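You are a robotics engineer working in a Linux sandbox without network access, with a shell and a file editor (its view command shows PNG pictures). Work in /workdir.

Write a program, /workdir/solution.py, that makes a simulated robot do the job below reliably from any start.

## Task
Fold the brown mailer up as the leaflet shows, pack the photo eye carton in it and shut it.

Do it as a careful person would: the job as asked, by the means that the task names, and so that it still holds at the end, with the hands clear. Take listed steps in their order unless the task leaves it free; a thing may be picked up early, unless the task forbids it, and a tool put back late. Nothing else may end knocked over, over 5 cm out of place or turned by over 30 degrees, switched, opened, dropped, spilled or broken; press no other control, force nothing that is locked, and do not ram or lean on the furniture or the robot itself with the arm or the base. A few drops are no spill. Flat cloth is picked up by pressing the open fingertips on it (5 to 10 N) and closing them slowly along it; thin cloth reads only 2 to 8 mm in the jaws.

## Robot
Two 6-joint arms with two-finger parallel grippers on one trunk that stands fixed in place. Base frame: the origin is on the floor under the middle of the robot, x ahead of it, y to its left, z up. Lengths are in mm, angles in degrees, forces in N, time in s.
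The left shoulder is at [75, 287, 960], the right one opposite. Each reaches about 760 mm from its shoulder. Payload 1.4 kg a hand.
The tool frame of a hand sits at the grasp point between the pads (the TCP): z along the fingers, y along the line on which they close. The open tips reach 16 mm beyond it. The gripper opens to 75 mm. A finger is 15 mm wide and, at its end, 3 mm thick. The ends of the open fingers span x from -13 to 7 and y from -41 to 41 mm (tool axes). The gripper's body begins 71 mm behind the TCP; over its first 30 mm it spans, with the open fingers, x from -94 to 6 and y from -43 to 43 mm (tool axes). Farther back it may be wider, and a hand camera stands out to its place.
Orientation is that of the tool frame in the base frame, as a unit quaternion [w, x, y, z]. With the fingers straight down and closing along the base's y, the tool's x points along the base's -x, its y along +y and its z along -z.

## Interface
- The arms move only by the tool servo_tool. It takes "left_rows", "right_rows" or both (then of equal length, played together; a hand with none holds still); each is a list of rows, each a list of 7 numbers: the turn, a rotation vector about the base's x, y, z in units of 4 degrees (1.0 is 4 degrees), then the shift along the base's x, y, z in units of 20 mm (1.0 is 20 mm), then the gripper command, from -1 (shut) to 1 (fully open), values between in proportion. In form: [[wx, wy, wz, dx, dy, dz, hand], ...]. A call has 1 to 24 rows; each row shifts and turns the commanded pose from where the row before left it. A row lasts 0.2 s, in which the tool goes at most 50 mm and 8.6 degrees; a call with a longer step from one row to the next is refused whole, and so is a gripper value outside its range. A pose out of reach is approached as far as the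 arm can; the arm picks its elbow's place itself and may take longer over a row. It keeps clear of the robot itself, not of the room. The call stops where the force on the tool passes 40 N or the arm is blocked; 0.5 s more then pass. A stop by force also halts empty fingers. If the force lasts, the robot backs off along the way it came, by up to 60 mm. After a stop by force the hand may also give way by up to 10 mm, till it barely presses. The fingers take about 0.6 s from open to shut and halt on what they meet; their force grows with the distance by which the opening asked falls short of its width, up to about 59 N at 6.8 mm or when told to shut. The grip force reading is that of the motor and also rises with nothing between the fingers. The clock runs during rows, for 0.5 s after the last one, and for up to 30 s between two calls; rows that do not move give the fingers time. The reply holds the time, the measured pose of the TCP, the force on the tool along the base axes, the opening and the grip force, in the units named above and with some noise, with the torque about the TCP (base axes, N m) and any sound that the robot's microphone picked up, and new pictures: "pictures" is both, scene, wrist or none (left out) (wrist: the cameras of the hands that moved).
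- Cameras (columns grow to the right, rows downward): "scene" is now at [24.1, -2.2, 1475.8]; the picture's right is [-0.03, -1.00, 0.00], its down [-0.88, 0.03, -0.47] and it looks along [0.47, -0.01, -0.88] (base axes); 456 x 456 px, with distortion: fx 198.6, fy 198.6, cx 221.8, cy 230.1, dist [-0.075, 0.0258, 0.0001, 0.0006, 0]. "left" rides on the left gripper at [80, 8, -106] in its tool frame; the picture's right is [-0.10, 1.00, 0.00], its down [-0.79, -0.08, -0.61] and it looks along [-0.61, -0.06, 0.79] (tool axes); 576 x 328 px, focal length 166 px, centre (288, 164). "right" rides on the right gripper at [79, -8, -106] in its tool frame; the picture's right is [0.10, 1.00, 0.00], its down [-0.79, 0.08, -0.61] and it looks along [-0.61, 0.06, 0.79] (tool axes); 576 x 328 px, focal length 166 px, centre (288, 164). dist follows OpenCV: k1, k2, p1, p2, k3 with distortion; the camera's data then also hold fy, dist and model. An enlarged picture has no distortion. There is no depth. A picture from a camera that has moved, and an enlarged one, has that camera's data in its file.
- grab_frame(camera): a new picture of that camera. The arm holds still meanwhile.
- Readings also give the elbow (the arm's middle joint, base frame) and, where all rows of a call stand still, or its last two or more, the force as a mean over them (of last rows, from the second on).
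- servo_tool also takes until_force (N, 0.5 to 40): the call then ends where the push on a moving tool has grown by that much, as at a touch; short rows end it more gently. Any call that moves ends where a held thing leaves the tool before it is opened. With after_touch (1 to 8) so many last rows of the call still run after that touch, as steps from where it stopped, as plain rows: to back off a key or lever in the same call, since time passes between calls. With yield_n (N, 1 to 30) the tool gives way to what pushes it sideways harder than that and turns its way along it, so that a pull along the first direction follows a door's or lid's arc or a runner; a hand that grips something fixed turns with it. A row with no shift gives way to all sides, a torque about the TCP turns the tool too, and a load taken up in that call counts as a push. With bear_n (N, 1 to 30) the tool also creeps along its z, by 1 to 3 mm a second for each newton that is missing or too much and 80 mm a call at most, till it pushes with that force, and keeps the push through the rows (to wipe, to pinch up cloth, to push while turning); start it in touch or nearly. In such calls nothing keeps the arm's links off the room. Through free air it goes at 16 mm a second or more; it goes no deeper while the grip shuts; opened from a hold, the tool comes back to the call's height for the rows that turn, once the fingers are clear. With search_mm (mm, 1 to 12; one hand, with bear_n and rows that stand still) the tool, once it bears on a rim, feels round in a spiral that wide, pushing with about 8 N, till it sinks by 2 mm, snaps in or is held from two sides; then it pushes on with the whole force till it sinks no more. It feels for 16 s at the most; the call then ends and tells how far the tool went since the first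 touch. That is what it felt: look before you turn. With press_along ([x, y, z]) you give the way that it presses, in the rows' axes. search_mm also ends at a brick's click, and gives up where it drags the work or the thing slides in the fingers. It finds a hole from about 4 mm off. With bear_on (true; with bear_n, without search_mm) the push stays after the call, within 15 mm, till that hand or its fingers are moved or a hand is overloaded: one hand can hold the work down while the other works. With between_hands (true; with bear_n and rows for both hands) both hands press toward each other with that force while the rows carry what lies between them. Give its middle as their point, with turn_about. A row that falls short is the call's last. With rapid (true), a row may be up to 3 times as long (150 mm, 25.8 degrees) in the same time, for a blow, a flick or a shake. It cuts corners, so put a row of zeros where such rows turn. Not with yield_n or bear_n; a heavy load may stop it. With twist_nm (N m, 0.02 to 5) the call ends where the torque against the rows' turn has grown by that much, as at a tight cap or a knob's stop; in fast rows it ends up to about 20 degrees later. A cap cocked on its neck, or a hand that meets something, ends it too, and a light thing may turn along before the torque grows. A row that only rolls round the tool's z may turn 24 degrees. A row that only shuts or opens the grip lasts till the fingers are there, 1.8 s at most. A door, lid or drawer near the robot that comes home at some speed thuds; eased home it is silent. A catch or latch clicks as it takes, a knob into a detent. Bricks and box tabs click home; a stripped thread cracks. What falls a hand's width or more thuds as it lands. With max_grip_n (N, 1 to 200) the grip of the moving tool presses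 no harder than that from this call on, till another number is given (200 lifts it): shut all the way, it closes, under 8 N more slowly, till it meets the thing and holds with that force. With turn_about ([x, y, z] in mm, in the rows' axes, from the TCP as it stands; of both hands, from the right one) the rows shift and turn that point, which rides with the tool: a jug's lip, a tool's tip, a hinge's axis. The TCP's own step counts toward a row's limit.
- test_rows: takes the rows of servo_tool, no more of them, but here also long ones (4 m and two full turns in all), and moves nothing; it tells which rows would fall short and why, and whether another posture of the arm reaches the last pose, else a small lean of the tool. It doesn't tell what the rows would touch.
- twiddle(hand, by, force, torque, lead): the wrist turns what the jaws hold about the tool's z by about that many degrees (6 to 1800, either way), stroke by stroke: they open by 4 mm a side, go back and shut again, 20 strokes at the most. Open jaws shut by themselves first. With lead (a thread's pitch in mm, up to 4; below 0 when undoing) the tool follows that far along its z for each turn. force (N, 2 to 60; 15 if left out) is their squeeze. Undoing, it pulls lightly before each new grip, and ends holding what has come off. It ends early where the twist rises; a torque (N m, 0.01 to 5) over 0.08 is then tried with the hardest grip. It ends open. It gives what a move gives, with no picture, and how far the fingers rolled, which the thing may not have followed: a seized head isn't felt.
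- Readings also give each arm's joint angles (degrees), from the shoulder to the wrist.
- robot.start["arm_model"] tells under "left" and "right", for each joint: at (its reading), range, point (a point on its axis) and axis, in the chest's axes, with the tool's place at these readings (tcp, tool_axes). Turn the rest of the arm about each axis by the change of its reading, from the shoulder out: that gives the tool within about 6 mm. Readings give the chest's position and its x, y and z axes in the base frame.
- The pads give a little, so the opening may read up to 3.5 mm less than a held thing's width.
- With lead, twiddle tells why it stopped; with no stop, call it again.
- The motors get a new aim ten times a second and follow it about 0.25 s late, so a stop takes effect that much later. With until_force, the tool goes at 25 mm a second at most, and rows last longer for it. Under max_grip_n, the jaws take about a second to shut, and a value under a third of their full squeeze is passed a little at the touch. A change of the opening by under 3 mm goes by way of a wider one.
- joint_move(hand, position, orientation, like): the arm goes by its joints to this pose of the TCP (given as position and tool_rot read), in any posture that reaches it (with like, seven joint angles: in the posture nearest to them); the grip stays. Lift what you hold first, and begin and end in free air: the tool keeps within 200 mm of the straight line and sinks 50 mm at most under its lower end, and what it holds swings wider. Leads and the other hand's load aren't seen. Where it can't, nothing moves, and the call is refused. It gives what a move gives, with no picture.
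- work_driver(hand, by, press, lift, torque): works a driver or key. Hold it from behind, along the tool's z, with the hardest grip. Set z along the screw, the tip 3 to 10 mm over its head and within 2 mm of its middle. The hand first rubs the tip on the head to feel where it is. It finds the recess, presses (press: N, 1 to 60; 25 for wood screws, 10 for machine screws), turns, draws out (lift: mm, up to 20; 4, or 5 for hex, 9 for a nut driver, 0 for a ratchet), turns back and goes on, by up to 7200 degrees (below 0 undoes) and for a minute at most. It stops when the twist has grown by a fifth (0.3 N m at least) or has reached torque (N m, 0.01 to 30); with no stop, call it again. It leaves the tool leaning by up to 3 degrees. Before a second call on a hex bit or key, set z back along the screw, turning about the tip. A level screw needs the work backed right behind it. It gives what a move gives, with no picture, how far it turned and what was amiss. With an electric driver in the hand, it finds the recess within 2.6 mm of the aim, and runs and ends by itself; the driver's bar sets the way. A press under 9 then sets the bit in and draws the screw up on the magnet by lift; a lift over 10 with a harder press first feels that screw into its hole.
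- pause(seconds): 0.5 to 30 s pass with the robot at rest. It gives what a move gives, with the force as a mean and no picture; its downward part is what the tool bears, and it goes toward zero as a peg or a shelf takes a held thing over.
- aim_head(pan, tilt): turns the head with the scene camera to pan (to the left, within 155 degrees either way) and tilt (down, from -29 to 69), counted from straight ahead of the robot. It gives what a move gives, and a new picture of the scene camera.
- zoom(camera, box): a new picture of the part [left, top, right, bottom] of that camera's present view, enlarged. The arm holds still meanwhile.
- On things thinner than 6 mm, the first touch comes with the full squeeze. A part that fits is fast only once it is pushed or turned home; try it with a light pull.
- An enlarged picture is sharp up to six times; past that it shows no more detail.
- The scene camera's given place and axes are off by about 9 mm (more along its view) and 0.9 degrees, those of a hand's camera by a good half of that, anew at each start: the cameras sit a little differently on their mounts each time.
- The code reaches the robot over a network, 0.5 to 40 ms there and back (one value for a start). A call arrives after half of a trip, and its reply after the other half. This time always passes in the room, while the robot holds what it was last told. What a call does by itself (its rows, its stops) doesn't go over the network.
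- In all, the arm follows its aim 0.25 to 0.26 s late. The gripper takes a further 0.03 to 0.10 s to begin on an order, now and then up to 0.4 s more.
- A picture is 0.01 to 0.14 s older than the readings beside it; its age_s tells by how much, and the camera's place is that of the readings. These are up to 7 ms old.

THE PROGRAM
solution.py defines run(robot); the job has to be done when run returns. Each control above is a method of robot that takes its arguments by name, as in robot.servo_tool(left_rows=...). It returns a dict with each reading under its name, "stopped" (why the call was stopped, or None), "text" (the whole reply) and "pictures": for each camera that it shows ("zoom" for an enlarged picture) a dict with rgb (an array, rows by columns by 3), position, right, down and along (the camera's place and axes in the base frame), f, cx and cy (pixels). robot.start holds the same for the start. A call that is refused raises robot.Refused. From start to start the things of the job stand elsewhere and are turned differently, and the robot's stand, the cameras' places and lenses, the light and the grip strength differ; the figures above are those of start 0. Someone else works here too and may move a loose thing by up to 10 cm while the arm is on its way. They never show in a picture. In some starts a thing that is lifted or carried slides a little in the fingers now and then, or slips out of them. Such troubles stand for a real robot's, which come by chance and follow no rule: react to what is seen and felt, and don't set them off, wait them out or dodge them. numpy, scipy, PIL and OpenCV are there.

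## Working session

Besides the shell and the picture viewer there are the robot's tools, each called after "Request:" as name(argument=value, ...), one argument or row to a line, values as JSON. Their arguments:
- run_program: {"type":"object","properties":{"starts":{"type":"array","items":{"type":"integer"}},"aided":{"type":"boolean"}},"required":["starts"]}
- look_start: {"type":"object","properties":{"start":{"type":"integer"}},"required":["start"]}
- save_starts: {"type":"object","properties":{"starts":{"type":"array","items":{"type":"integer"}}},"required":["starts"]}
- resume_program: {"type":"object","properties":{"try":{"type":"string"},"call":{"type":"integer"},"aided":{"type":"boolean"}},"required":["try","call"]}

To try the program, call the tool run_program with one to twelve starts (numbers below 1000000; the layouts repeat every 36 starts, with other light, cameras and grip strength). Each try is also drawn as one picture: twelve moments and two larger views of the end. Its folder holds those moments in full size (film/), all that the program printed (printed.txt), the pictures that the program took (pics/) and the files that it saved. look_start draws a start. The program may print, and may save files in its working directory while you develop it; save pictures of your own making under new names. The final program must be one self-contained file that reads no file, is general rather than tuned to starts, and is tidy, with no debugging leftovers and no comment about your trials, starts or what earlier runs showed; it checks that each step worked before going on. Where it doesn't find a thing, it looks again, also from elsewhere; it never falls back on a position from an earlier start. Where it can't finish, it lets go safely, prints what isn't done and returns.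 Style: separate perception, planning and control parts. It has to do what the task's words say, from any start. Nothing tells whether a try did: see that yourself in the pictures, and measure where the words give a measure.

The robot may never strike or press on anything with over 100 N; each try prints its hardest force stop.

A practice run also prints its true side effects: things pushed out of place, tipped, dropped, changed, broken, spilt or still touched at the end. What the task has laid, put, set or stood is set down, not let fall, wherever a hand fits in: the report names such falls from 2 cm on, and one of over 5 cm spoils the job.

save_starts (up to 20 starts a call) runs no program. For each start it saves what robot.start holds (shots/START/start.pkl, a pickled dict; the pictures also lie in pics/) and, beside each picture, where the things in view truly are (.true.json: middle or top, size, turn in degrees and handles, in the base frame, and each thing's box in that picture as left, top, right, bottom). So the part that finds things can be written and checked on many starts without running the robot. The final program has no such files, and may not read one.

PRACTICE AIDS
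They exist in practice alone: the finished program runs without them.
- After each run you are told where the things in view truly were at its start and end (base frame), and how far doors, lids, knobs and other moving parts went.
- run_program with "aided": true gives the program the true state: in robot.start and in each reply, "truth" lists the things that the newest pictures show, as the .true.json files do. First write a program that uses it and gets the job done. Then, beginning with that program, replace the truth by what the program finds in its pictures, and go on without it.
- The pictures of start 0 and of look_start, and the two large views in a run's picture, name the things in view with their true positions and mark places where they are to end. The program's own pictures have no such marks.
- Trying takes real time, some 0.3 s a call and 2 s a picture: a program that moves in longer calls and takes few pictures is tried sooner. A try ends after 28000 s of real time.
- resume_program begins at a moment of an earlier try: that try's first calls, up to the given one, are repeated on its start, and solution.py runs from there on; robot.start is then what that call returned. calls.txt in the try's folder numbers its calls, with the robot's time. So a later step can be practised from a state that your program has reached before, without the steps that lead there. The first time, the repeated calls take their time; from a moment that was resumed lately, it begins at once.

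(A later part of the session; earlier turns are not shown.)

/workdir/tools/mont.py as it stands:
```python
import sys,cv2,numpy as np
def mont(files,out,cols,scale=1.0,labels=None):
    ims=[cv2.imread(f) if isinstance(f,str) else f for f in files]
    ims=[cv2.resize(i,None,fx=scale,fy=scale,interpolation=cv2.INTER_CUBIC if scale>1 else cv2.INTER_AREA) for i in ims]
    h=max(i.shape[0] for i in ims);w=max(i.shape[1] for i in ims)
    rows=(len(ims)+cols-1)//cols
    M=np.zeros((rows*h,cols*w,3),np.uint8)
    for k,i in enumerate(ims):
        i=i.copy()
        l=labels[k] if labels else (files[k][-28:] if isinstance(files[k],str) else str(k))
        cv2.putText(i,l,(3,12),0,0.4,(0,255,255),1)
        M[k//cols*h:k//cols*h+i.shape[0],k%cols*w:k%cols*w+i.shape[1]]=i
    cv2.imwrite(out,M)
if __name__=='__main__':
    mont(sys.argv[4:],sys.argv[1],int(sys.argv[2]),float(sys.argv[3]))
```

View /workdir/v/a.png

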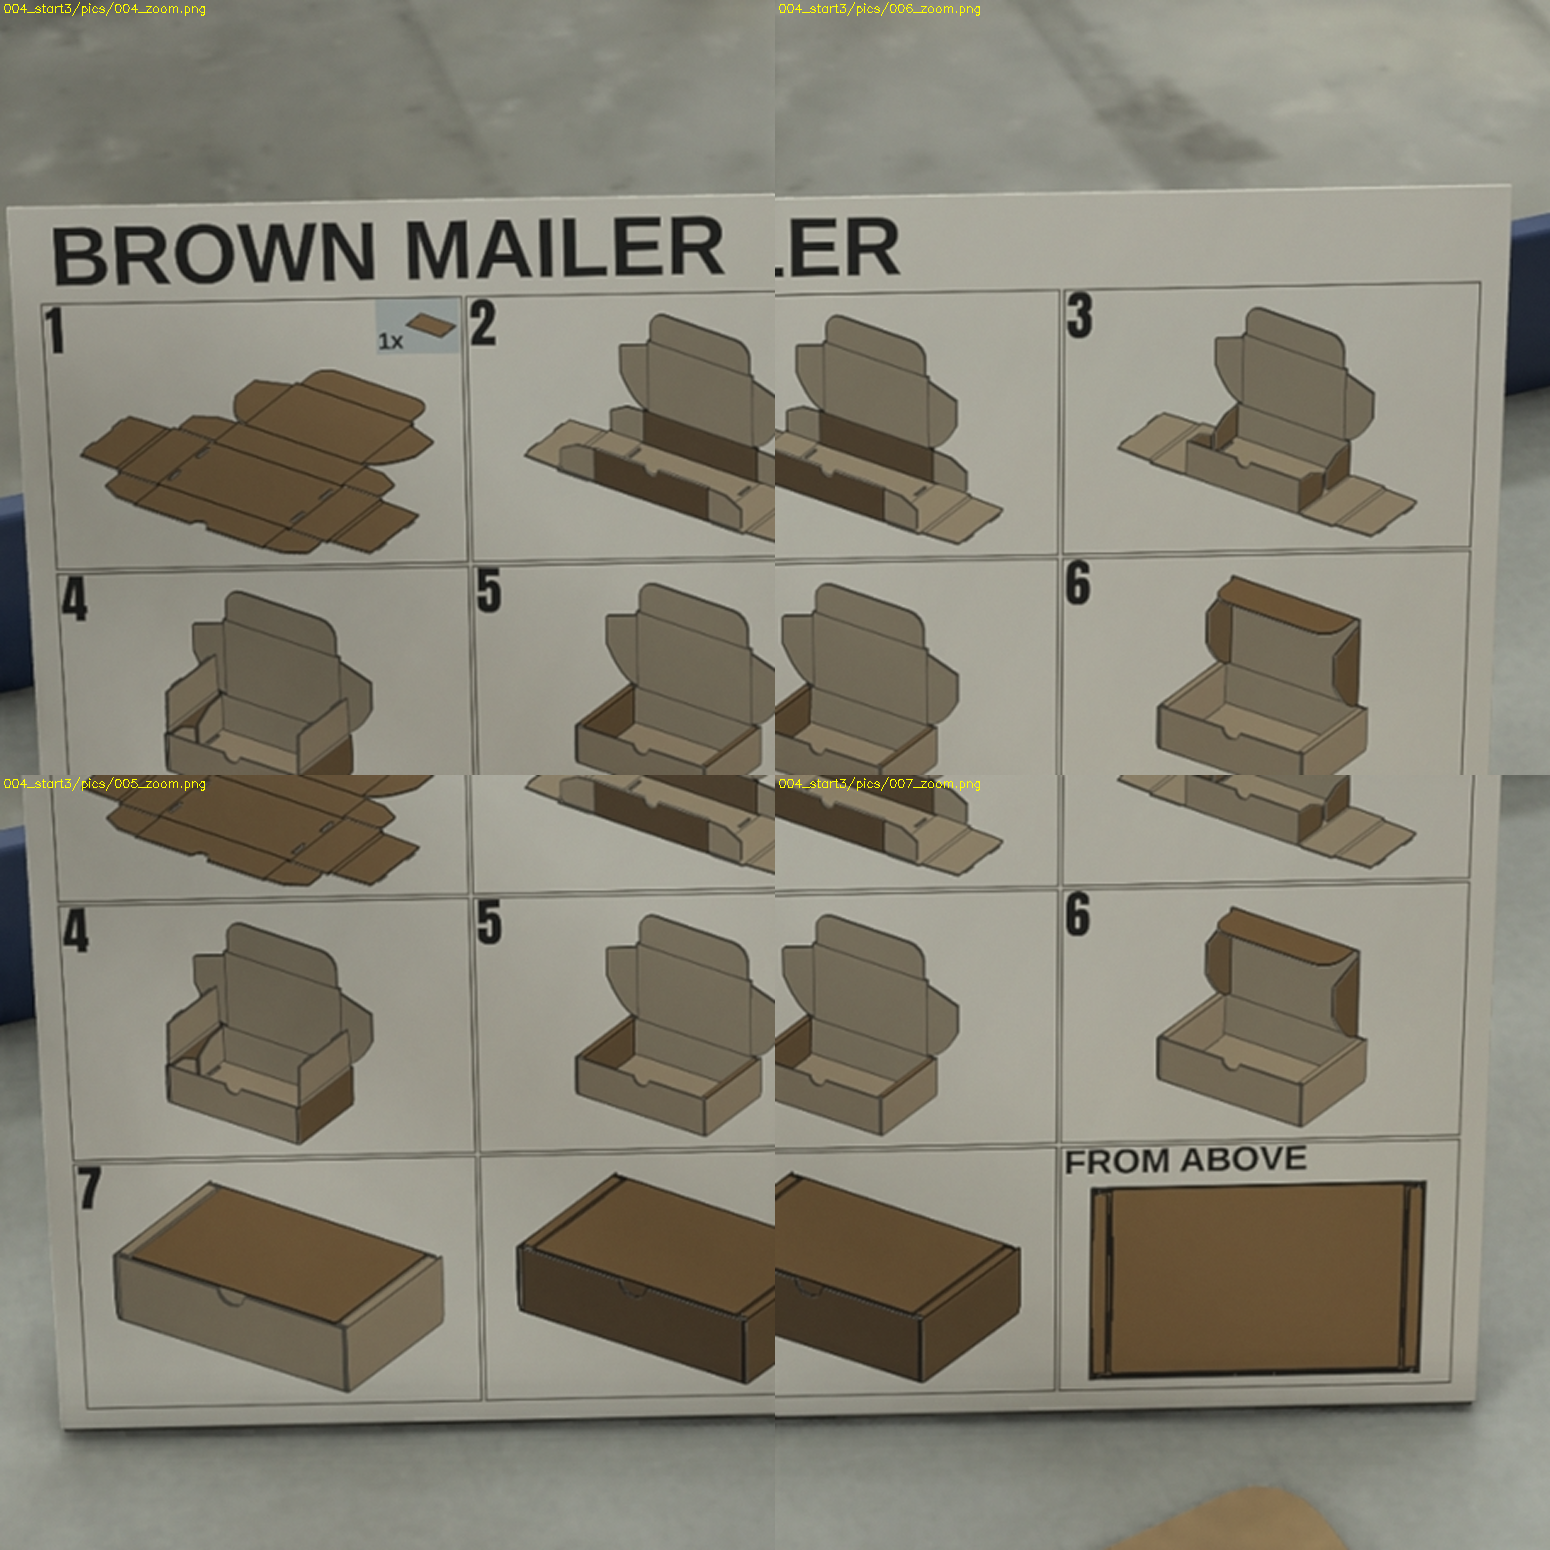

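View /workdir/v/b.png

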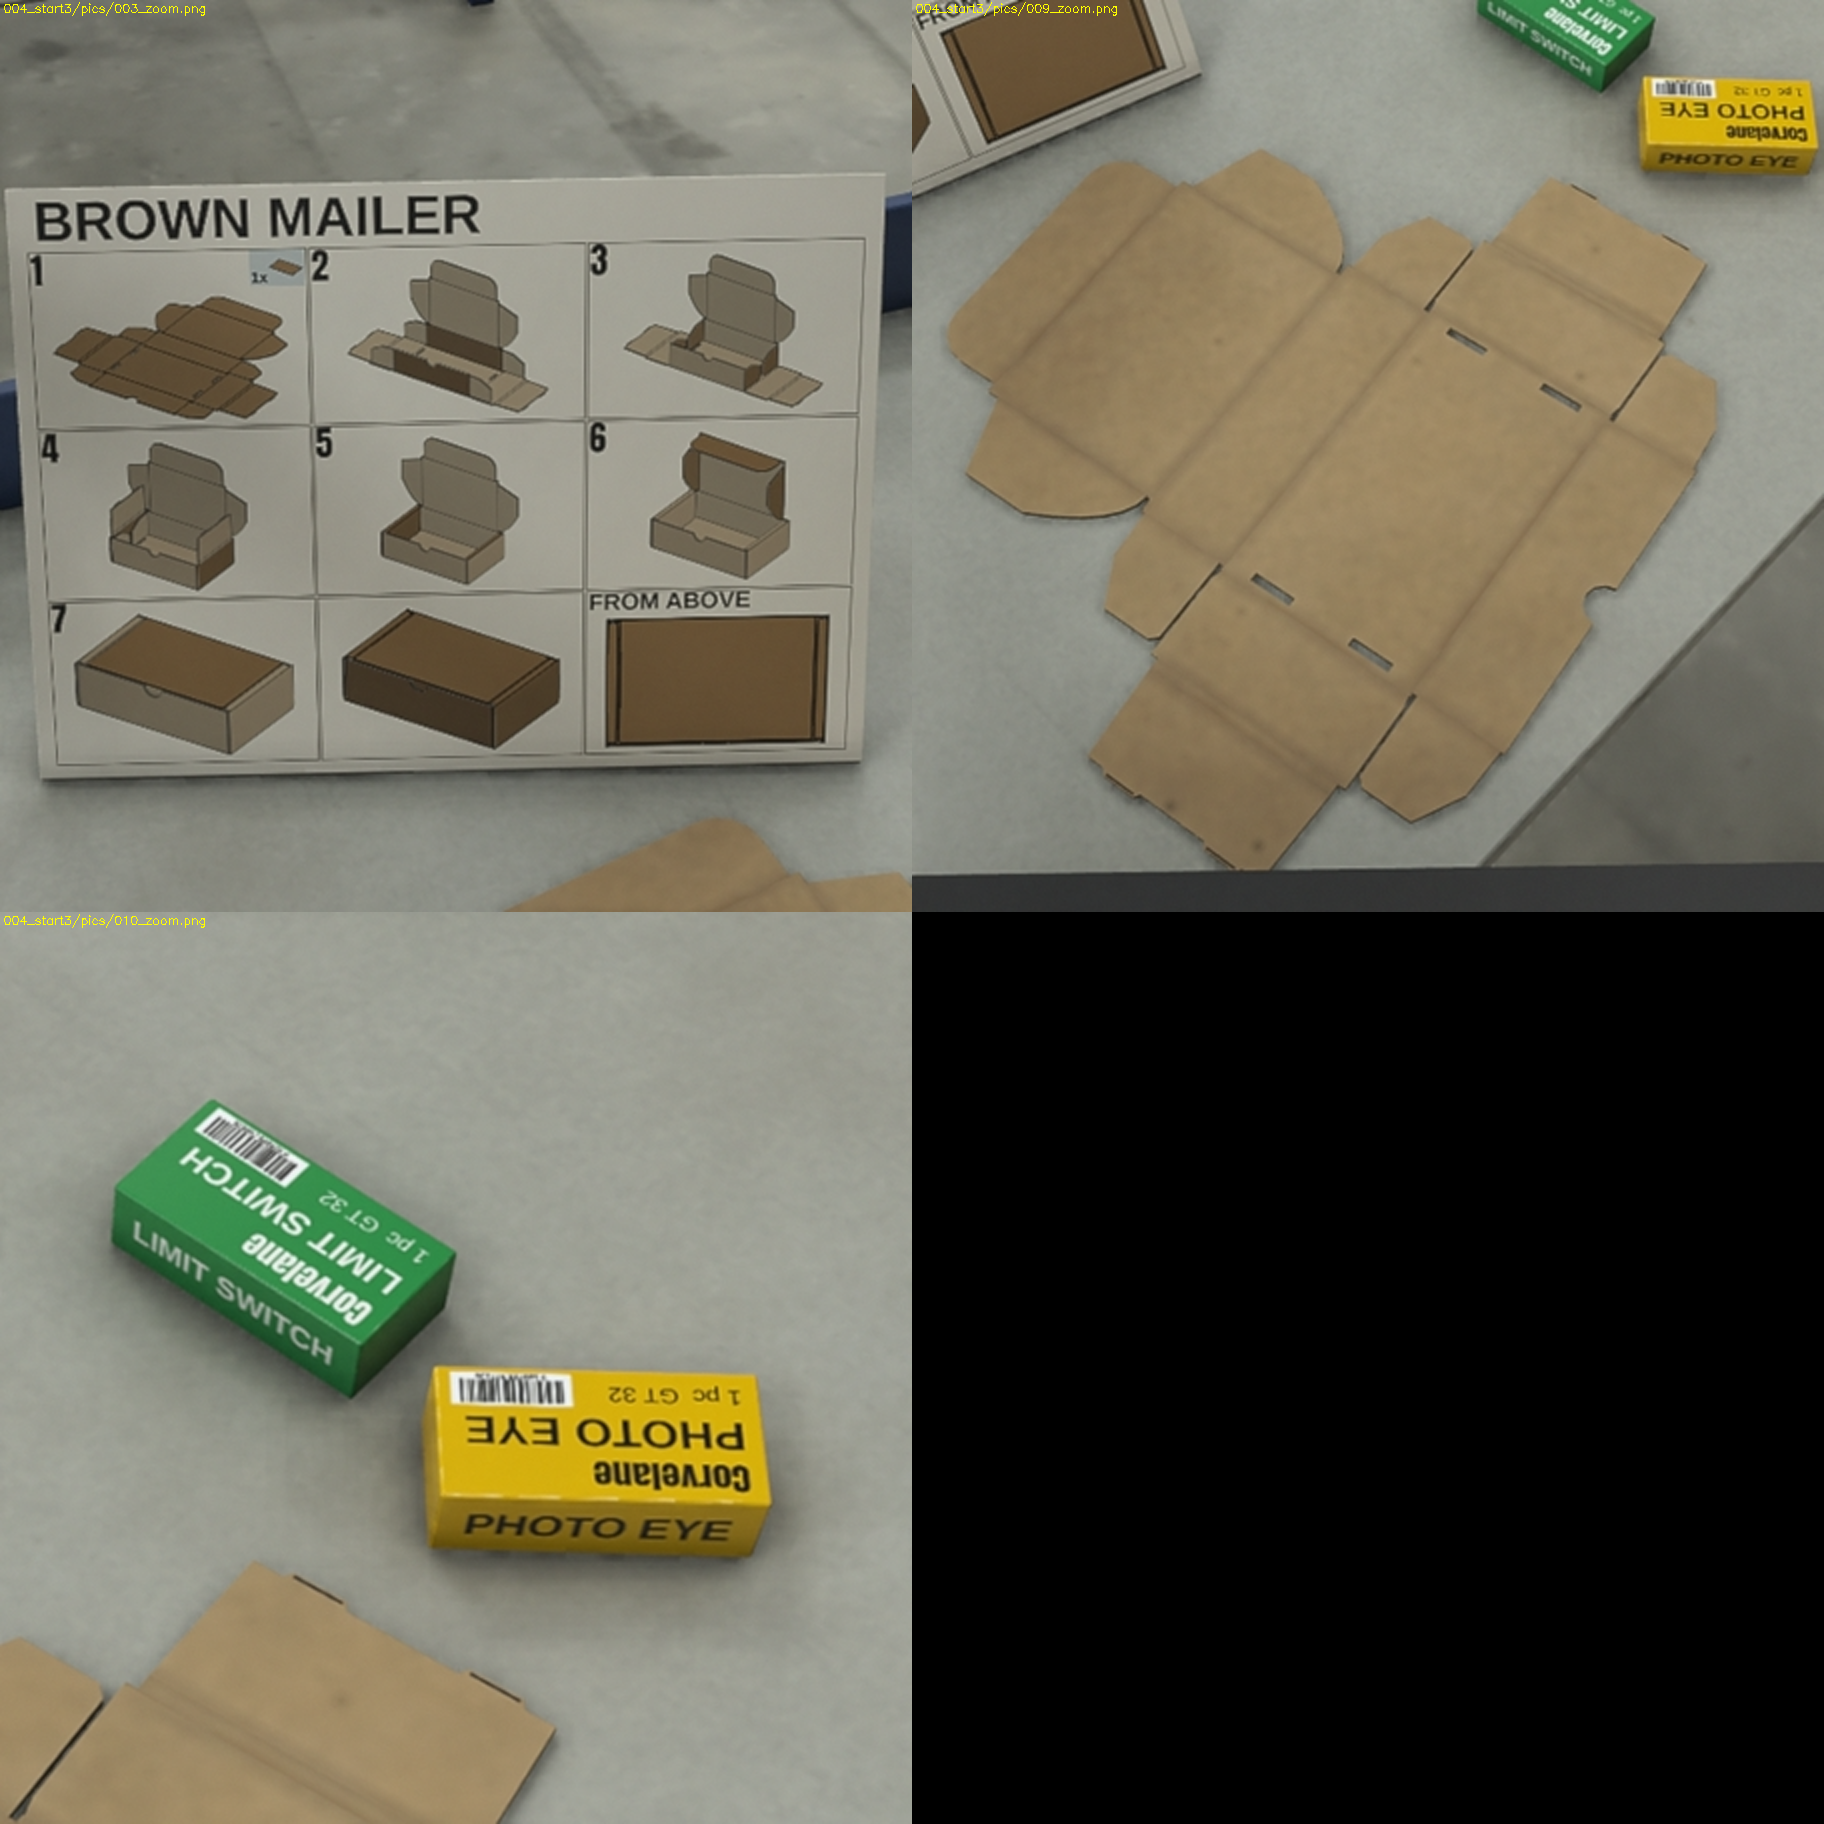

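```bash
cd /workdir; cat > tools/geo.py <<'E'
import numpy as np, cv2, json, pickle, glob
def load(path):
    p=json.load(open(path.replace('.png','.json')))
    p={k:(np.array(v) if isinstance(v,list) else v) for k,v in p.items()}
    p['rgb']=cv2.imread(path)[:,:,::-1]
    return p
def project(p,P):
    d=np.asarray(P,float)-p['position']; z=d@p['along']
    x=d@p['right']/z;y=d@p['down']/z
    if 'dist' in p:
        k1,k2,p1,p2,k3=p['dist'];r2=x*x+y*y;g=1+k1*r2+k2*r2*r2+k3*r2**3
        x,y=x*g+2*p1*x*y+p2*(r2+2*x*x),y*g+p1*(r2+2*y*y)+2*p2*x*y
    return np.stack([p['cx']+p['f']*x,p['cy']+p.get('fy',p['f'])*y],-1)
def top(p,z=731,x=(0,1000),y=(-550,750),res=3):
    X,Y=np.meshgrid(np.arange(x[1],x[0],-res),np.arange(y[1],y[0],-res),indexing='ij')
    uv=project(p,np.stack([X,Y,0*X+z],-1)).astype(np.float32)
    return cv2.remap(p['rgb'],uv[...,0],uv[...,1],cv2.INTER_LINEAR)
E
python3 - <<'E'
import sys; sys.path.insert(0,'tools')
from geo import *; from mont import mont
ims=[]
for s in range(18):
    p=load(f'shots/{s}/pics/000_scene.png')
    im=top(p,res=3.5)[:,:,::-1].copy()
    for x in range(0,1000,200): cv2.line(im,(0,int((1000-x)/3.5)),(1000,int((1000-x)/3.5)),(0,0,255),1)
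    for y in range(-400,750,200): cv2.line(im,(int((750-y)/3.5),0),(int((750-y)/3.5),1000),(0,0,255) if y else (255,0,0),1)
    ims.append(im)
mont(ims,'v/a.png',5)
import pickle
for s in range(18):
    st=pickle.load(open(f'shots/{s}/start.pkl','rb')); print(s,st['left_position'],st['right_position'],st['head pan, tilt'],st['pictures']['scene']['position'],st['pictures']['scene']['f'],st['pictures']['scene']['rgb'].shape, st['chest position'])
E
```

```text
0 [255.9, 90.4, 1012.3] [321.9, -525.7, 942.7] [-1.8, 62.1] [  24.1   -2.2 1475.8] 198.6 (456, 456, 3) [0.0, 0.1, 959.8]
1 [294.6, 159.4, 998.2] [344.2, -497.2, 942.1] [1.8, 66.6] [  17.7    2.  1470.6] 235.6 (456, 456, 3) [0.1, 0.1, 960.1]
2 [342.1, 198.1, 940.6] [338.9, -505.2, 941.8] [-8.5, 68.8] [  13.8   -9.  1468.2] 248.2 (456, 456, 3) [-0.1, 0.2, 960.2]
3 [356.3, 476.3, 941.4] [236.0, -493.0, 988.3] [-14.6, 62.5] [  21.4  -17.5 1475.3] 253.9 (456, 456, 3) [-0.1, -0.0, 959.9]
4 [332.3, 264.4, 985.7] [366.6, -458.3, 941.1] [2.3, 61.4] [  25.     2.8 1476.7] 256.3 (456, 456, 3) [0.0, 0.2, 960.0]
5 [315.2, 239.5, 939.8] [287.1, -429.3, 1001.4] [-1.0, 68.3] [ 1.5200e+01 -1.1000e+00  1.4687e+03] 237.6 (456, 456, 3) [0.1, 0.1, 960.1]
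6 [301.9, 143.1, 966.0] [281.9, -432.9, 997.3] [4.9, 65.9] [  18.5    5.6 1471.3] 195.4 (456, 456, 3) [-0.2, 0.1, 959.9]
7 [335.8, 209.7, 940.9] [363.8, -469.9, 943.2] [0.2, 68.8] [1.4600e+01 2.0000e-01 1.4682e+03] 215.0 (456, 456, 3) [-0.0, 0.1, 960.0]
8 [270.2, 39.6, 942.8] [341.0, -198.1, 941.0] [-3.2, 61.8] [  24.5   -4.  1476.2] 253.3 (456, 456, 3) [-0.0, 0.1, 959.9]
9 [317.7, 94.4, 942.0] [257.1, -467.5, 999.8] [13.8, 68.8] [  12.8   14.4 1468.2] 187.6 (456, 456, 3) [0.1, -0.0, 960.3]
10 [302.7, 136.8, 1017.4] [337.3, -507.6, 943.1] [-1.3, 59.3] [  28.    -1.7 1479.4] 216.2 (456, 456, 3) [-0.3, 0.0, 960.2]
11 [269.1, 48.6, 967.9] [319.8, -231.0, 1010.2] [-11.5, 61.8] [  23.2  -14.1 1476.2] 228.7 (456, 456, 3) [0.0, -0.0, 960.1]
12 [296.4, 156.3, 970.3] [353.5, -485.9, 942.4] [-5.0, 68.8] [  14.4   -5.2 1468.3] 192.2 (456, 456, 3) [0.0, -0.0, 960.0]
13 [335.4, 211.2, 987.2] [294.1, -406.9, 962.9] [18.1, 62.9] [  19.7   21.5 1474.9] 245.2 (456, 456, 3) [-0.1, 0.0, 960.0]
14 [300.9, 148.1, 985.7] [337.3, -512.3, 942.9] [6.0, 63.8] [  21.4    7.1 1473.7] 185.1 (456, 456, 3) [0.0, 0.1, 960.2]
15 [318.4, 289.1, 1004.2] [375.5, -441.8, 942.6] [6.1, 56.3] [  31.4    8.3 1483.4] 203.9 (456, 456, 3) [0.1, 0.2, 960.0]
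16 [361.2, 159.5, 940.9] [276.1, -442.4, 981.3] [-2.5, 58.7] [  28.7   -3.2 1480.2] 211.4 (456, 456, 3) [0.0, -0.0, 960.0]
17 [352.1, 175.9, 941.0] [278.4, -439.4, 999.7] [11.8, 63.2] [  21.3   14.1 1474.5] 242.3 (456, 456, 3) [-0.0, -0.1, 960.1]
```

View /workdir/v/a.png

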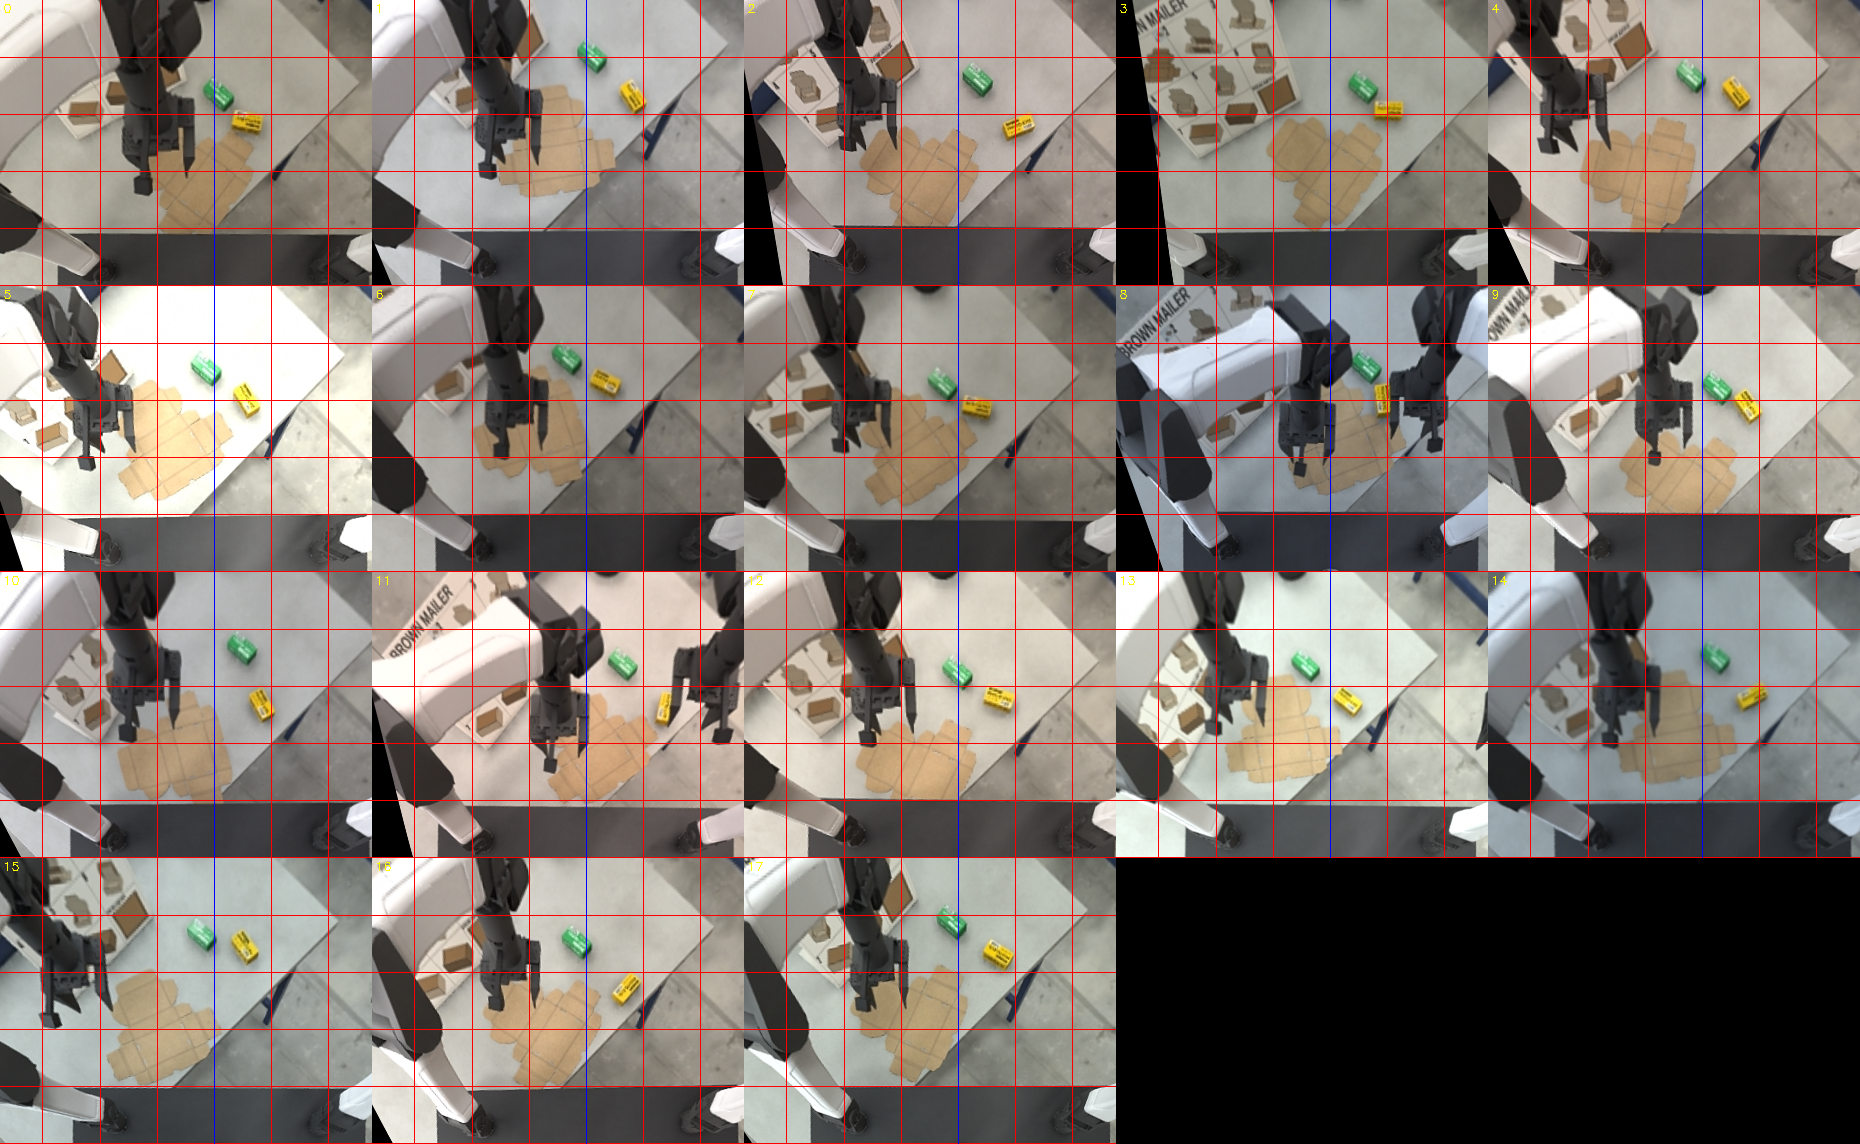

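```bash
cd /workdir; mkdir -p dev; cat > dev/base.py <<'E'
import numpy as np, json, cv2, pickle
from scipy.spatial.transform import Rotation as Rot
np.set_printoptions(precision=1,suppress=True,linewidth=160)
def unit(v):
    v=np.asarray(v,float); return v/np.linalg.norm(v)
def quat2R(q): return Rot.from_quat([q[1],q[2],q[3],q[0]]).as_matrix()
def R2quat(R):
    q=Rot.from_matrix(R).as_quat(); return [float(q[3]),float(q[0]),float(q[1]),float(q[2])]
def rot(axis,deg): return Rot.from_rotvec(unit(axis)*np.radians(deg)).as_matrix()
def frame(z,x):
    z=unit(z); x=unit(np.asarray(x,float)-z*(z@np.asarray(x,float))); return np.column_stack([x,np.cross(z,x),z])
def project(p,P):
    d=np.asarray(P,float)-p['position']; z=d@p['along']
    x=d@p['right']/z;y=d@p['down']/z
    if 'dist' in p:
        k1,k2,p1,p2,k3=p['dist'];r2=x*x+y*y;g=1+k1*r2+k2*r2*r2+k3*r2**3
        x,y=x*g+2*p1*x*y+p2*(r2+2*x*x),y*g+p1*(r2+2*y*y)+2*p2*x*y
    return np.stack([p['cx']+p['f']*x,p['cy']+p.get('fy',p['f'])*y],-1)
class Bot:
    def __init__(s,robot,cmd=None):
        s.robot=robot; s.r=robot.start; s.scene=robot.start.get('pictures',{}).get('scene')
        s.cmd=cmd or {h:[s.pos(h),s.R(h),s.r[h+'_opening']] for h in('left','right')}
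        s.n=0
    def pos(s,h): return np.array(s.r[h+'_position'],float)
    def R(s,h): return quat2R(s.r[h+'_tool_rot'])
    def note(s,r):
        s.n+=1
        if 'left_position' in r: s.r=r
        if 'scene' in r.get('pictures',{}): s.scene=r['pictures']['scene']
        return r
    def path(s,paths,speed=25,wspeed=6,**kw):
        """paths: hand -> list of (p,R,opening)"""
        n=max(len(v) for v in paths.values())
        rows={h:[] for h in paths}; poses={h:[] for h in paths}
        cur={h:list(s.cmd[h]) for h in paths}
        for i in range(n):
            k=1;seg={}
            for h,v in paths.items():
                p,R,o=v[min(i,len(v)-1)]
                p=cur[h][0] if p is None else np.array(p,float);R=cur[h][1] if R is None else R;o=cur[h][2] if o is None else o
                w=Rot.from_matrix(R@cur[h][1].T).as_rotvec(degrees=True)
                seg[h]=(p,R,o,w)
                k=max(k,int(np.ceil(np.linalg.norm(p-cur[h][0])/speed)),int(np.ceil(np.linalg.norm(w)/wspeed)))
            for h in paths:
                p,R,o,w=seg[h];p0,R0,o0=cur[h]
                for j in range(1,k+1):
                    oo=o0+(o-o0)*j/k
                    rows[h].append([*(w/k/4),*((p-p0)/k/20),float(np.clip(oo/37.5-1,-1,1))])
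                    poses[h].append([p0+(p-p0)*j/k,Rot.from_rotvec(w*j/k,degrees=True).as_matrix()@R0,oo])
                cur[h]=[p,R,o]
        N=len(next(iter(rows.values())))
        pics=kw.pop('pictures','none')
        for a in range(0,N,24):
            b=min(N,a+24)
            r=s.note(s.robot.servo_tool(**{h+'_rows':[[float(x) for x in q] for q in rows[h][a:b]] for h in paths},pictures=pics if b==N else 'none',**kw))
            for h in paths: s.cmd[h]=poses[h][b-1]
            if r['stopped']:
                print('STOPPED',r['stopped'],'|',[l for l in r['text'].split('\n') if not l.startswith(('left_','right_','chest','head','time'))])
                for h in paths: s.cmd[h]=[s.pos(h),s.R(h),s.cmd[h][2]]
                break
        return r
    def go(s,h,p=None,R=None,o=None,**kw): return s.path({h:[(p,R,o)]},**kw)
    def err(s,h):
        return s.pos(h)-s.cmd[h][0], Rot.from_matrix(s.R(h)@s.cmd[h][1].T).as_rotvec(degrees=True)
    def show(s,h,tag=''):
        e=s.err(h); print(f'#{s.n}',tag,h,'p',s.pos(h),'err',e[0],e[1],'F',s.r[h+'_ft_force'],'o',s.r[h+'_opening'],'q',[int(x) for x in s.r[h+'_joint angles']])
    def zoom(s,P,size):
        if s.scene is None: s.note(s.robot.grab_frame(camera='scene'))
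        u,v=project(s.scene,P); d=(np.array(P)-s.scene['position'])@s.scene['along']
        h=size/2*s.scene['f']/d
        return s.note(s.robot.zoom(camera='scene',box=[int(u-h),int(v-h),int(u+h),int(v+h)]))
E
cat > solution.py <<'E'
import sys; sys.path.insert(0,'/workdir/dev')
from base import *
def run(robot):
    b=Bot(robot)
    b.go('left',[330,520,1000]); b.show('left')
    b.note(robot.aim_head(pan=0,tilt=60))
    for P in ([300,100,731],[500,50,731],[400,-100,731],[480,200,731],[280,-20,731]):
        b.zoom(P,280)
    print(json.dumps(b.r['truth']))
    b.note(robot.aim_head(pan=0,tilt=45))
    c=b.scene['position']; P=np.array([380,-60,1100.])
    v=unit(P-c)
    z=unit(np.cross([0,0,1],v)); z=unit(z+0.0*v)
    up=np.cross(v,z)
    for x,o in ((-v,75),(-v,0),(up,75),(up*1-v,75)):
        R=frame(z,x)
        try:
            b.go('right',P,R,o); b.show('right')
            b.go('right');b.show('right')
            b.zoom(P-z*60,300)
            b.zoom(P-z*20,130)
        except robot.Refused as e: print(e)
E
```

```text
(no output)
```

Request:
run_program(
  starts=[3],
  aided=true,
)

```text
start 3: the program ran to its end; ended at 13 s after 24 calls; force stops 0; side effects: none; picture: runs/005_start3/film.png
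truly, at the start (base frame, mm): brown mailer middle [381.0, -27.0, 731.0], turned -36.0 degrees; photo eye carton middle [602.0, -206.0, 743.0], turned 87.0 degrees; brown mailer inside top [383.0, -24.0, 733.0], turned -36.0 degrees; leaflet middle [637.0, 324.0, 863.0], turned -62.0 degrees; brown mailer left lid wing middle [396.0, 166.0, 731.0], turned to 0.0 degrees (shut 90.0, open 0.0); brown mailer tuck flap middle [523.0, 169.0, 731.0], turned to -0.0 degrees (shut 90.0, open 0.0); brown mailer left back ear middle [336.0, 106.0, 731.0], turned to 0.0 degrees (shut 90.0, open 0.0); brown mailer lid middle [477.0, 106.0, 731.0], turned to -0.0 degrees (shut 90.0, open 0.0)
truly, at the end (base frame, mm): brown mailer middle [381.0, -27.0, 731.0], turned -36.0 degrees; photo eye carton middle [602.0, -206.0, 743.0], turned 87.0 degrees; brown mailer inside top [383.0, -24.0, 733.0], turned -36.0 degrees; leaflet middle [637.0, 324.0, 863.0], turned -62.0 degrees; brown mailer right front ear middle [426.0, -161.0, 731.0], turned to -0.0 degrees (shut 90.0, open 0.0)
truly, parts that move: brown mailer left lid wing turns from 90 (shut) to 0 (open) degrees: 0 at the start, 0 to 0 on the way, 0 at the end; brown mailer tuck flap turns from 90 (shut) to 0 (open) degrees: -0 at the start, -0 to -0 on the way, -0 at the end; brown mailer left back ear turns from 90 (shut) to 0 (open) degrees: 0 at the start, 0 to 0 on the way, 0 at the end; brown mailer lid turns from 90 (shut) to 0 (open) degrees: -0 at the start, -0 to -0 on the way, -0 at the end; brown mailer right front ear turns from 90 (shut) to 0 (open) degrees: -0 at the start, -0 to -0 on the way, -0 at the end; brown mailer front wall turns from 90 (shut) to 0 (open) degrees: 0 at the start, 0 to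 0 on the way, 0 at the end
#1  left p [333.8 520.5 998.6] err [ 3.8  0.5 -1.4] [ 1.  -1.1  0.8] F [-3.6, -3.0, -2.3] o 75.0 q [-34, 24, 0, 70, 82, 90, -33]
[{"name": "brown mailer", "centre": [381.0, -27.0, 731.0], "size": [186.0, 113.0, 3.0], "yaw": -36.0, "tilt": 0, "foot_top_z": [730.0, 733.0]}, {"name": "photo eye carton", "centre": [602.0, -206.0, 743.0], "size": [95.0, 48.0, 26.0], "yaw": 87.0, "tilt": 0, "foot_top_z": [730.0, 756.0]}, {"name": "brown mailer inside", "top": [383.0, -24.0, 733.0], "size": [142.0, 86.0], "yaw": -36.0}, {"name": "leaflet", "centre": [637.0, 324.0, 863.0], "size": [420.0, 193.0, 265.0], "yaw": -62.0, "tilt": 0, "foot_top_z": [730.0, 995.0]}]
#9  right p [ 251.2 -443.3  999.5] err [-128.8 -383.3 -100.5] [-79.1 -27.7  41.7] F [-4.8, 1.8, -2.4] o 74.9 q [-35, 8, 0, 92, 86, 84, -30]
#10  right p [ 251.1 -441.5  999.9] err [-128.9 -381.5 -100.1] [-78.6 -27.4  41.1] F [-4.6, 1.7, -2.0] o 74.9 q [-35, 8, 0, 92, 87, 84, -30]
#13  right p [ 251.  -440.9 1000.3] err [-129.  -380.9  -99.7] [-78.4 -27.4  41. ] F [-3.4, 2.2, -2.5] o 0.1 q [-35, 8, 0, 92, 87, 83, -29]
#14  right p [ 251.1 -440.9 1000.3] err [-128.9 -380.9  -99.7] [-78.4 -27.4  41. ] F [-3.7, 2.3, -3.0] o 0.1 q [-35, 8, 0, 92, 87, 83, -29]
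#17  right p [ 251.2 -441.   999.3] err [-128.8 -381.  -100.7] [ -45.6 -104.    97. ] F [-3.6, 2.1, -1.7] o 5.9 q [-35, 8, 0, 92, 87, 84, -30]
#18  right p [ 251.3 -441.   999.3] err [-128.7 -381.  -100.7] [ -45.7 -103.9   97. ] F [-3.6, 2.1, -2.4] o 74.7 q [-35, 8, 0, 92, 87, 83, -29]
#21  right p [ 248.7 -440.3  997.9] err [-131.3 -380.3 -102.1] [-103.5  -90.5   50.3] F [1.4, -0.3, 2.7] o 74.7 q [-51, -24, 0, 122, 57, 59, -40]
#22  right p [ 253.5 -441.5  999.4] err [-126.5 -381.5 -100.6] [-104.3  -92.3   49.7] F [1.4, -2.6, 2.0] o 74.7 q [-51, -24, 0, 123, 56, 58, -41]
```

```bash
cd /workdir; ls runs/005_start3/pics | tr '\n' ' '; python3 - <<'E'
import sys; sys.path.insert(0,'tools')
from geo import *
from scipy.optimize import least_squares
c=np.array([381,-27,731.]);a=np.radians(-36);X=np.array([np.cos(a),np.sin(a),0]);Y=np.array([-np.sin(a),np.cos(a),0])
res=0.3
gx,gy=np.meshgrid(np.arange(-240,240,res),np.arange(300,-140,-res))
P=c+gx[...,None]*X+gy[...,None]*Y+[0,0,2]
acc=np.zeros(gx.shape+(3,));w=np.zeros(gx.shape)
for i in range(3,8):
    p=load(f'runs/005_start3/pics/{i:03d}_zoom.png')
    uv=project(p,P).astype(np.float32)
    im=cv2.remap(p['rgb'],uv[...,0],uv[...,1],cv2.INTER_CUBIC)
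    m=np.clip(np.minimum(np.minimum(uv[...,0],455-uv[...,0]),np.minimum(uv[...,1],455-uv[...,1])),0,50)
    acc+=im*m[...,None];w+=m
im=(acc/np.maximum(w,1e-6)[...,None]).astype(np.uint8)[:,:,::-1].copy()
cv2.imwrite('v/blank_raw.png',im)
im=np.clip((im.astype(float)-60)*2,0,255).astype(np.uint8)
for x in range(-200,201,50):
    for y in range(-100,301,50):
        cv2.drawMarker(im,(int((x+240)/res),int((300-y)/res)),(255,0,0),cv2.MARKER_CROSS,10,1)
cv2.imwrite('v/a.png',im)
E
```

```text
000_left.json 000_left.png 000_right.json 000_right.png 000_scene.json 000_scene.png 002_scene.json 002_scene.png 003_zoom.json 003_zoom.png 004_zoom.json 004_zoom.png 005_zoom.json 005_zoom.png 006_zoom.json 006_zoom.png 007_zoom.json 007_zoom.png 008_scene.json 008_scene.png 011_zoom.json 011_zoom.png 012_zoom.json 012_zoom.png 015_zoom.json 015_zoom.png 016_zoom.json 016_zoom.png 020_zoom.json 020_zoom.png 021_zoom.json 021_zoom.png 024_zoom.json 024_zoom.png 025_zoom.json 025_zoom.png 
```

View /workdir/v/a.png

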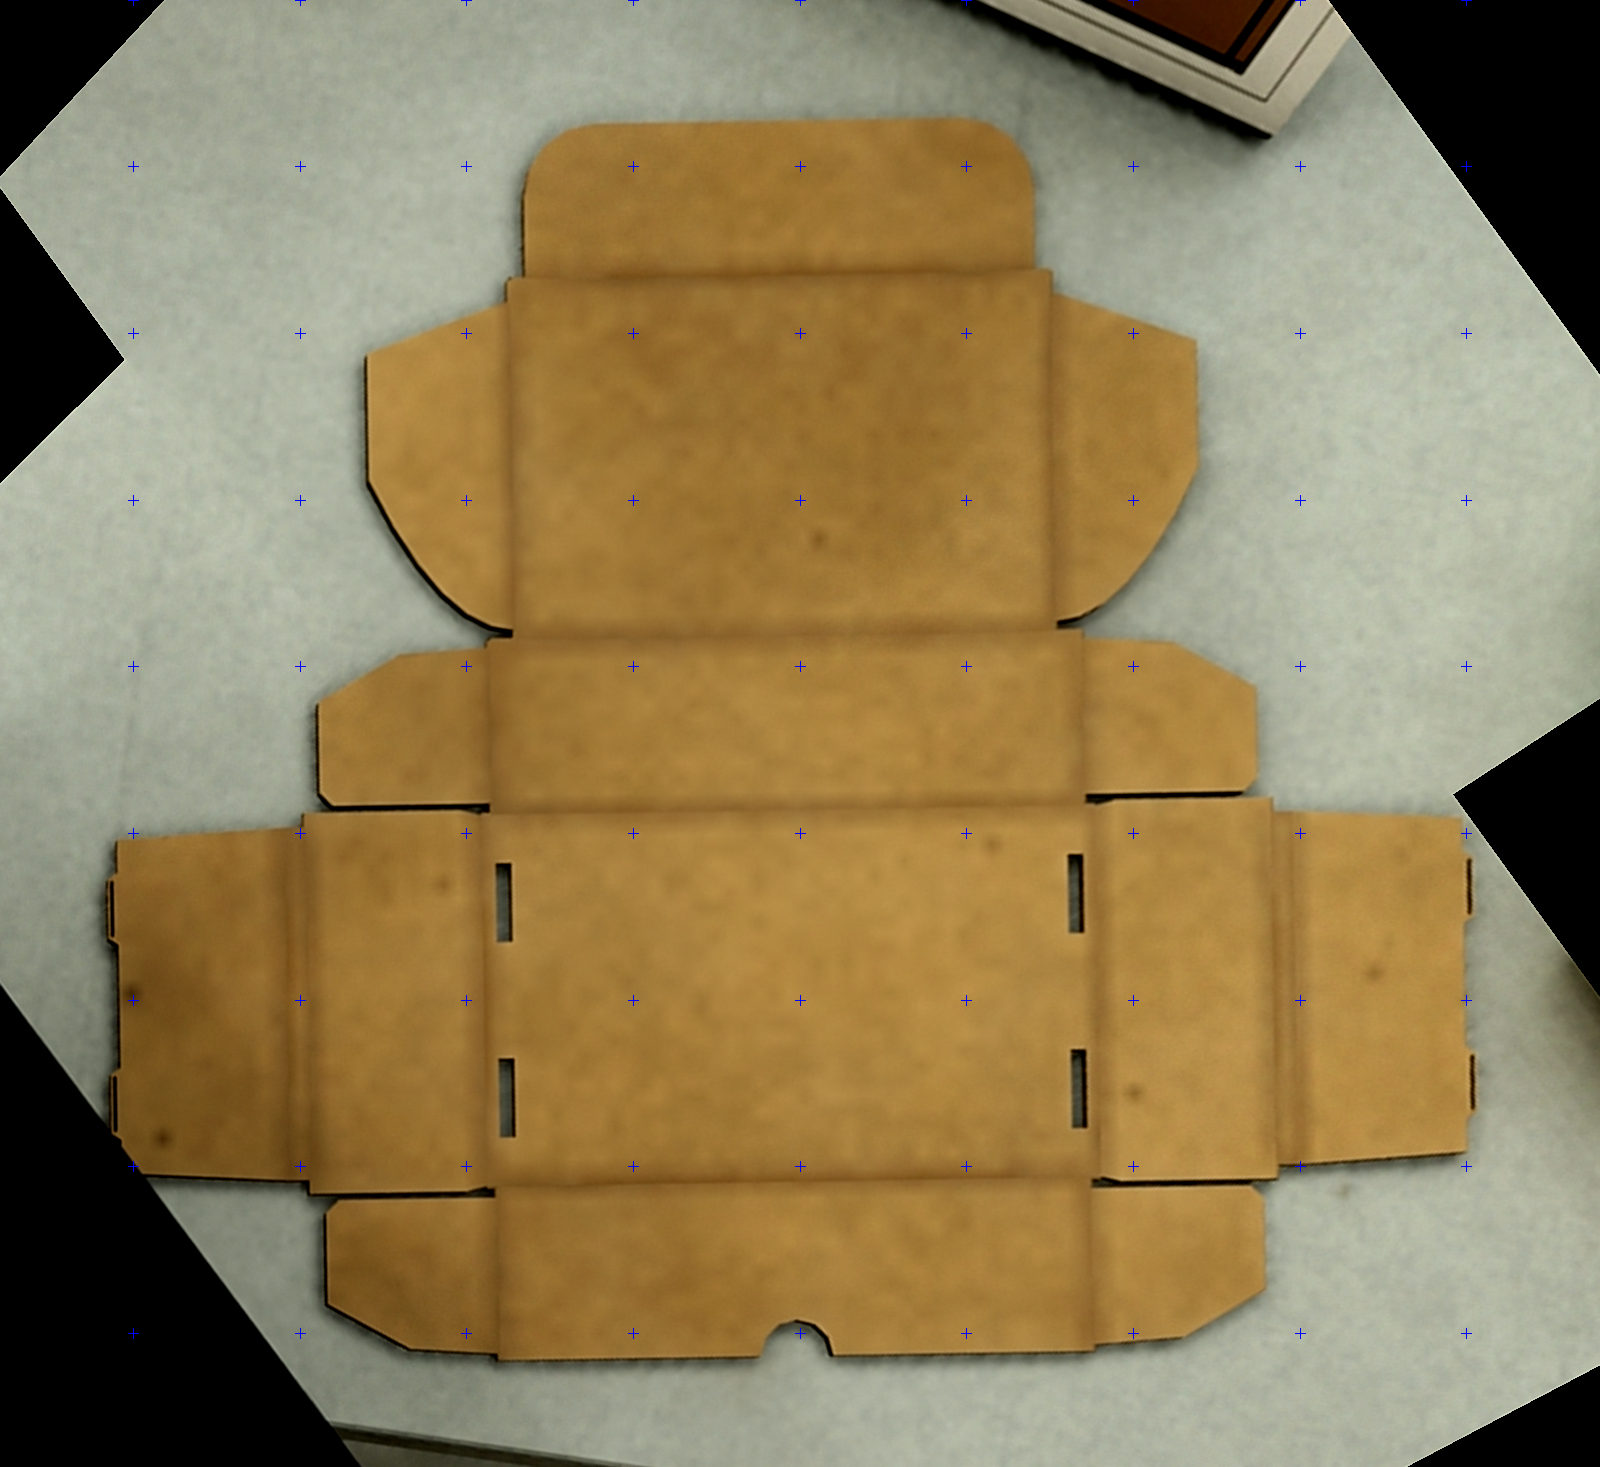

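```bash
cd /workdir
python3 - <<'E'
import pickle,numpy as np
np.set_printoptions(precision=2,suppress=True)
from scipy.spatial.transform import Rotation as Rot
for s in (0,3,5,8):
  st=pickle.load(open(f'shots/{s}/start.pkl','rb'))
  for h in('left','right'):
    m=st['arm_model'][h]
    pts=[np.array(p) for p in m['point']]+[np.array(m['tcp'])];ax=[np.array(a) for a in m['axis']]+list(np.array(m['tool_axes']))
    tgt=[0,0,0,0,0,90,0]
    for j in range(7):
        if j==2: continue
        R=Rot.from_rotvec(ax[j]*np.radians(tgt[j]-m['at'][j])).as_matrix()
        for k in range(j+1,8): pts[k]=pts[j]+R@(pts[k]-pts[j])
        for k in range(j+1,10): ax[k]=R@ax[k]
    print(s,h,np.array(pts).round(1).tolist()); 
    if s==0: print(np.array(ax).round(3).tolist())
E
```

```text
0 left [[60.0, 300.0, -40.9], [80.0, 300.0, 0.0], [80.0, 300.0, 0.0], [80.0, 299.9, 264.0], [20.0, 300.0, 509.0], [-19.5, 300.0, 583.0], [19.9, 300.0, 618.3], [64.0, 300.0, 749.3]]
[[0.0, 0.0, -1.0], [-0.0, 1.0, 0.0], [0.0, 0.0, 0.0], [-0.0, 1.0, -0.0], [-0.0, 1.0, 0.0], [-1.0, -0.0, 0.0], [0.0, -0.0, -1.0], [1.0, 0.0, -0.0], [-0.0, 1.0, -0.0], [-0.0, 0.0, 1.0]]
0 right [[60.0, -300.0, -40.9], [80.0, -300.0, 0.0], [80.0, -300.0, 0.0], [80.0, -300.0, 264.0], [20.1, -300.0, 508.9], [-19.4, -300.0, 582.9], [20.1, -300.0, 618.2], [64.0, -300.1, 749.2]]
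[[0.0, 0.0, 1.0], [-0.0, 1.0, 0.0], [0.0, 0.0, 0.0], [-0.0, 1.0, -0.0], [-0.0, 1.0, 0.0], [1.0, 0.0, -0.0], [0.0, -0.0, 1.0], [1.0, 0.0, -0.0], [0.0, 1.0, 0.0], [0.0, -0.0, 1.0]]
3 left [[60.0, 300.0, -40.9], [80.0, 300.0, 0.0], [80.0, 300.0, 0.0], [80.0, 300.0, 264.0], [20.0, 300.0, 509.1], [-19.4, 300.0, 583.1], [20.1, 299.9, 618.4], [64.1, 300.0, 749.3]]
3 right [[60.0, -300.0, -40.9], [80.0, -299.9, -0.0], [80.0, -299.9, -0.0], [80.0, -299.9, 264.0], [20.0, -300.0, 509.0], [-19.5, -300.0, 583.0], [20.0, -300.0, 618.4], [64.0, -300.0, 749.4]]
5 left [[60.0, 300.0, -40.9], [80.0, 300.0, -0.0], [80.0, 300.0, -0.0], [80.0, 299.9, 264.0], [19.9, 300.0, 508.9], [-19.6, 300.0, 583.0], [19.9, 300.0, 618.3], [63.9, 300.1, 749.3]]
5 right [[60.0, -300.0, -40.9], [80.0, -300.0, 0.0], [80.0, -300.0, 0.0], [80.0, -299.9, 264.0], [20.0, -300.0, 509.1], [-19.5, -300.0, 583.0], [20.0, -300.0, 618.4], [64.0, -300.0, 749.3]]
8 left [[60.0, 300.0, -40.9], [80.0, 300.0, 0.0], [80.0, 300.0, 0.0], [80.0, 300.0, 264.0], [19.9, 300.0, 509.0], [-19.6, 300.0, 583.0], [20.0, 300.0, 618.3], [63.9, 299.9, 749.4]]
8 right [[60.0, -300.0, -40.9], [80.0, -300.0, -0.0], [80.0, -300.0, -0.0], [80.0, -300.0, 264.0], [20.0, -299.9, 508.9], [-19.6, -300.0, 582.9], [20.0, -300.0, 618.2], [63.9, -300.0, 749.2]]
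```

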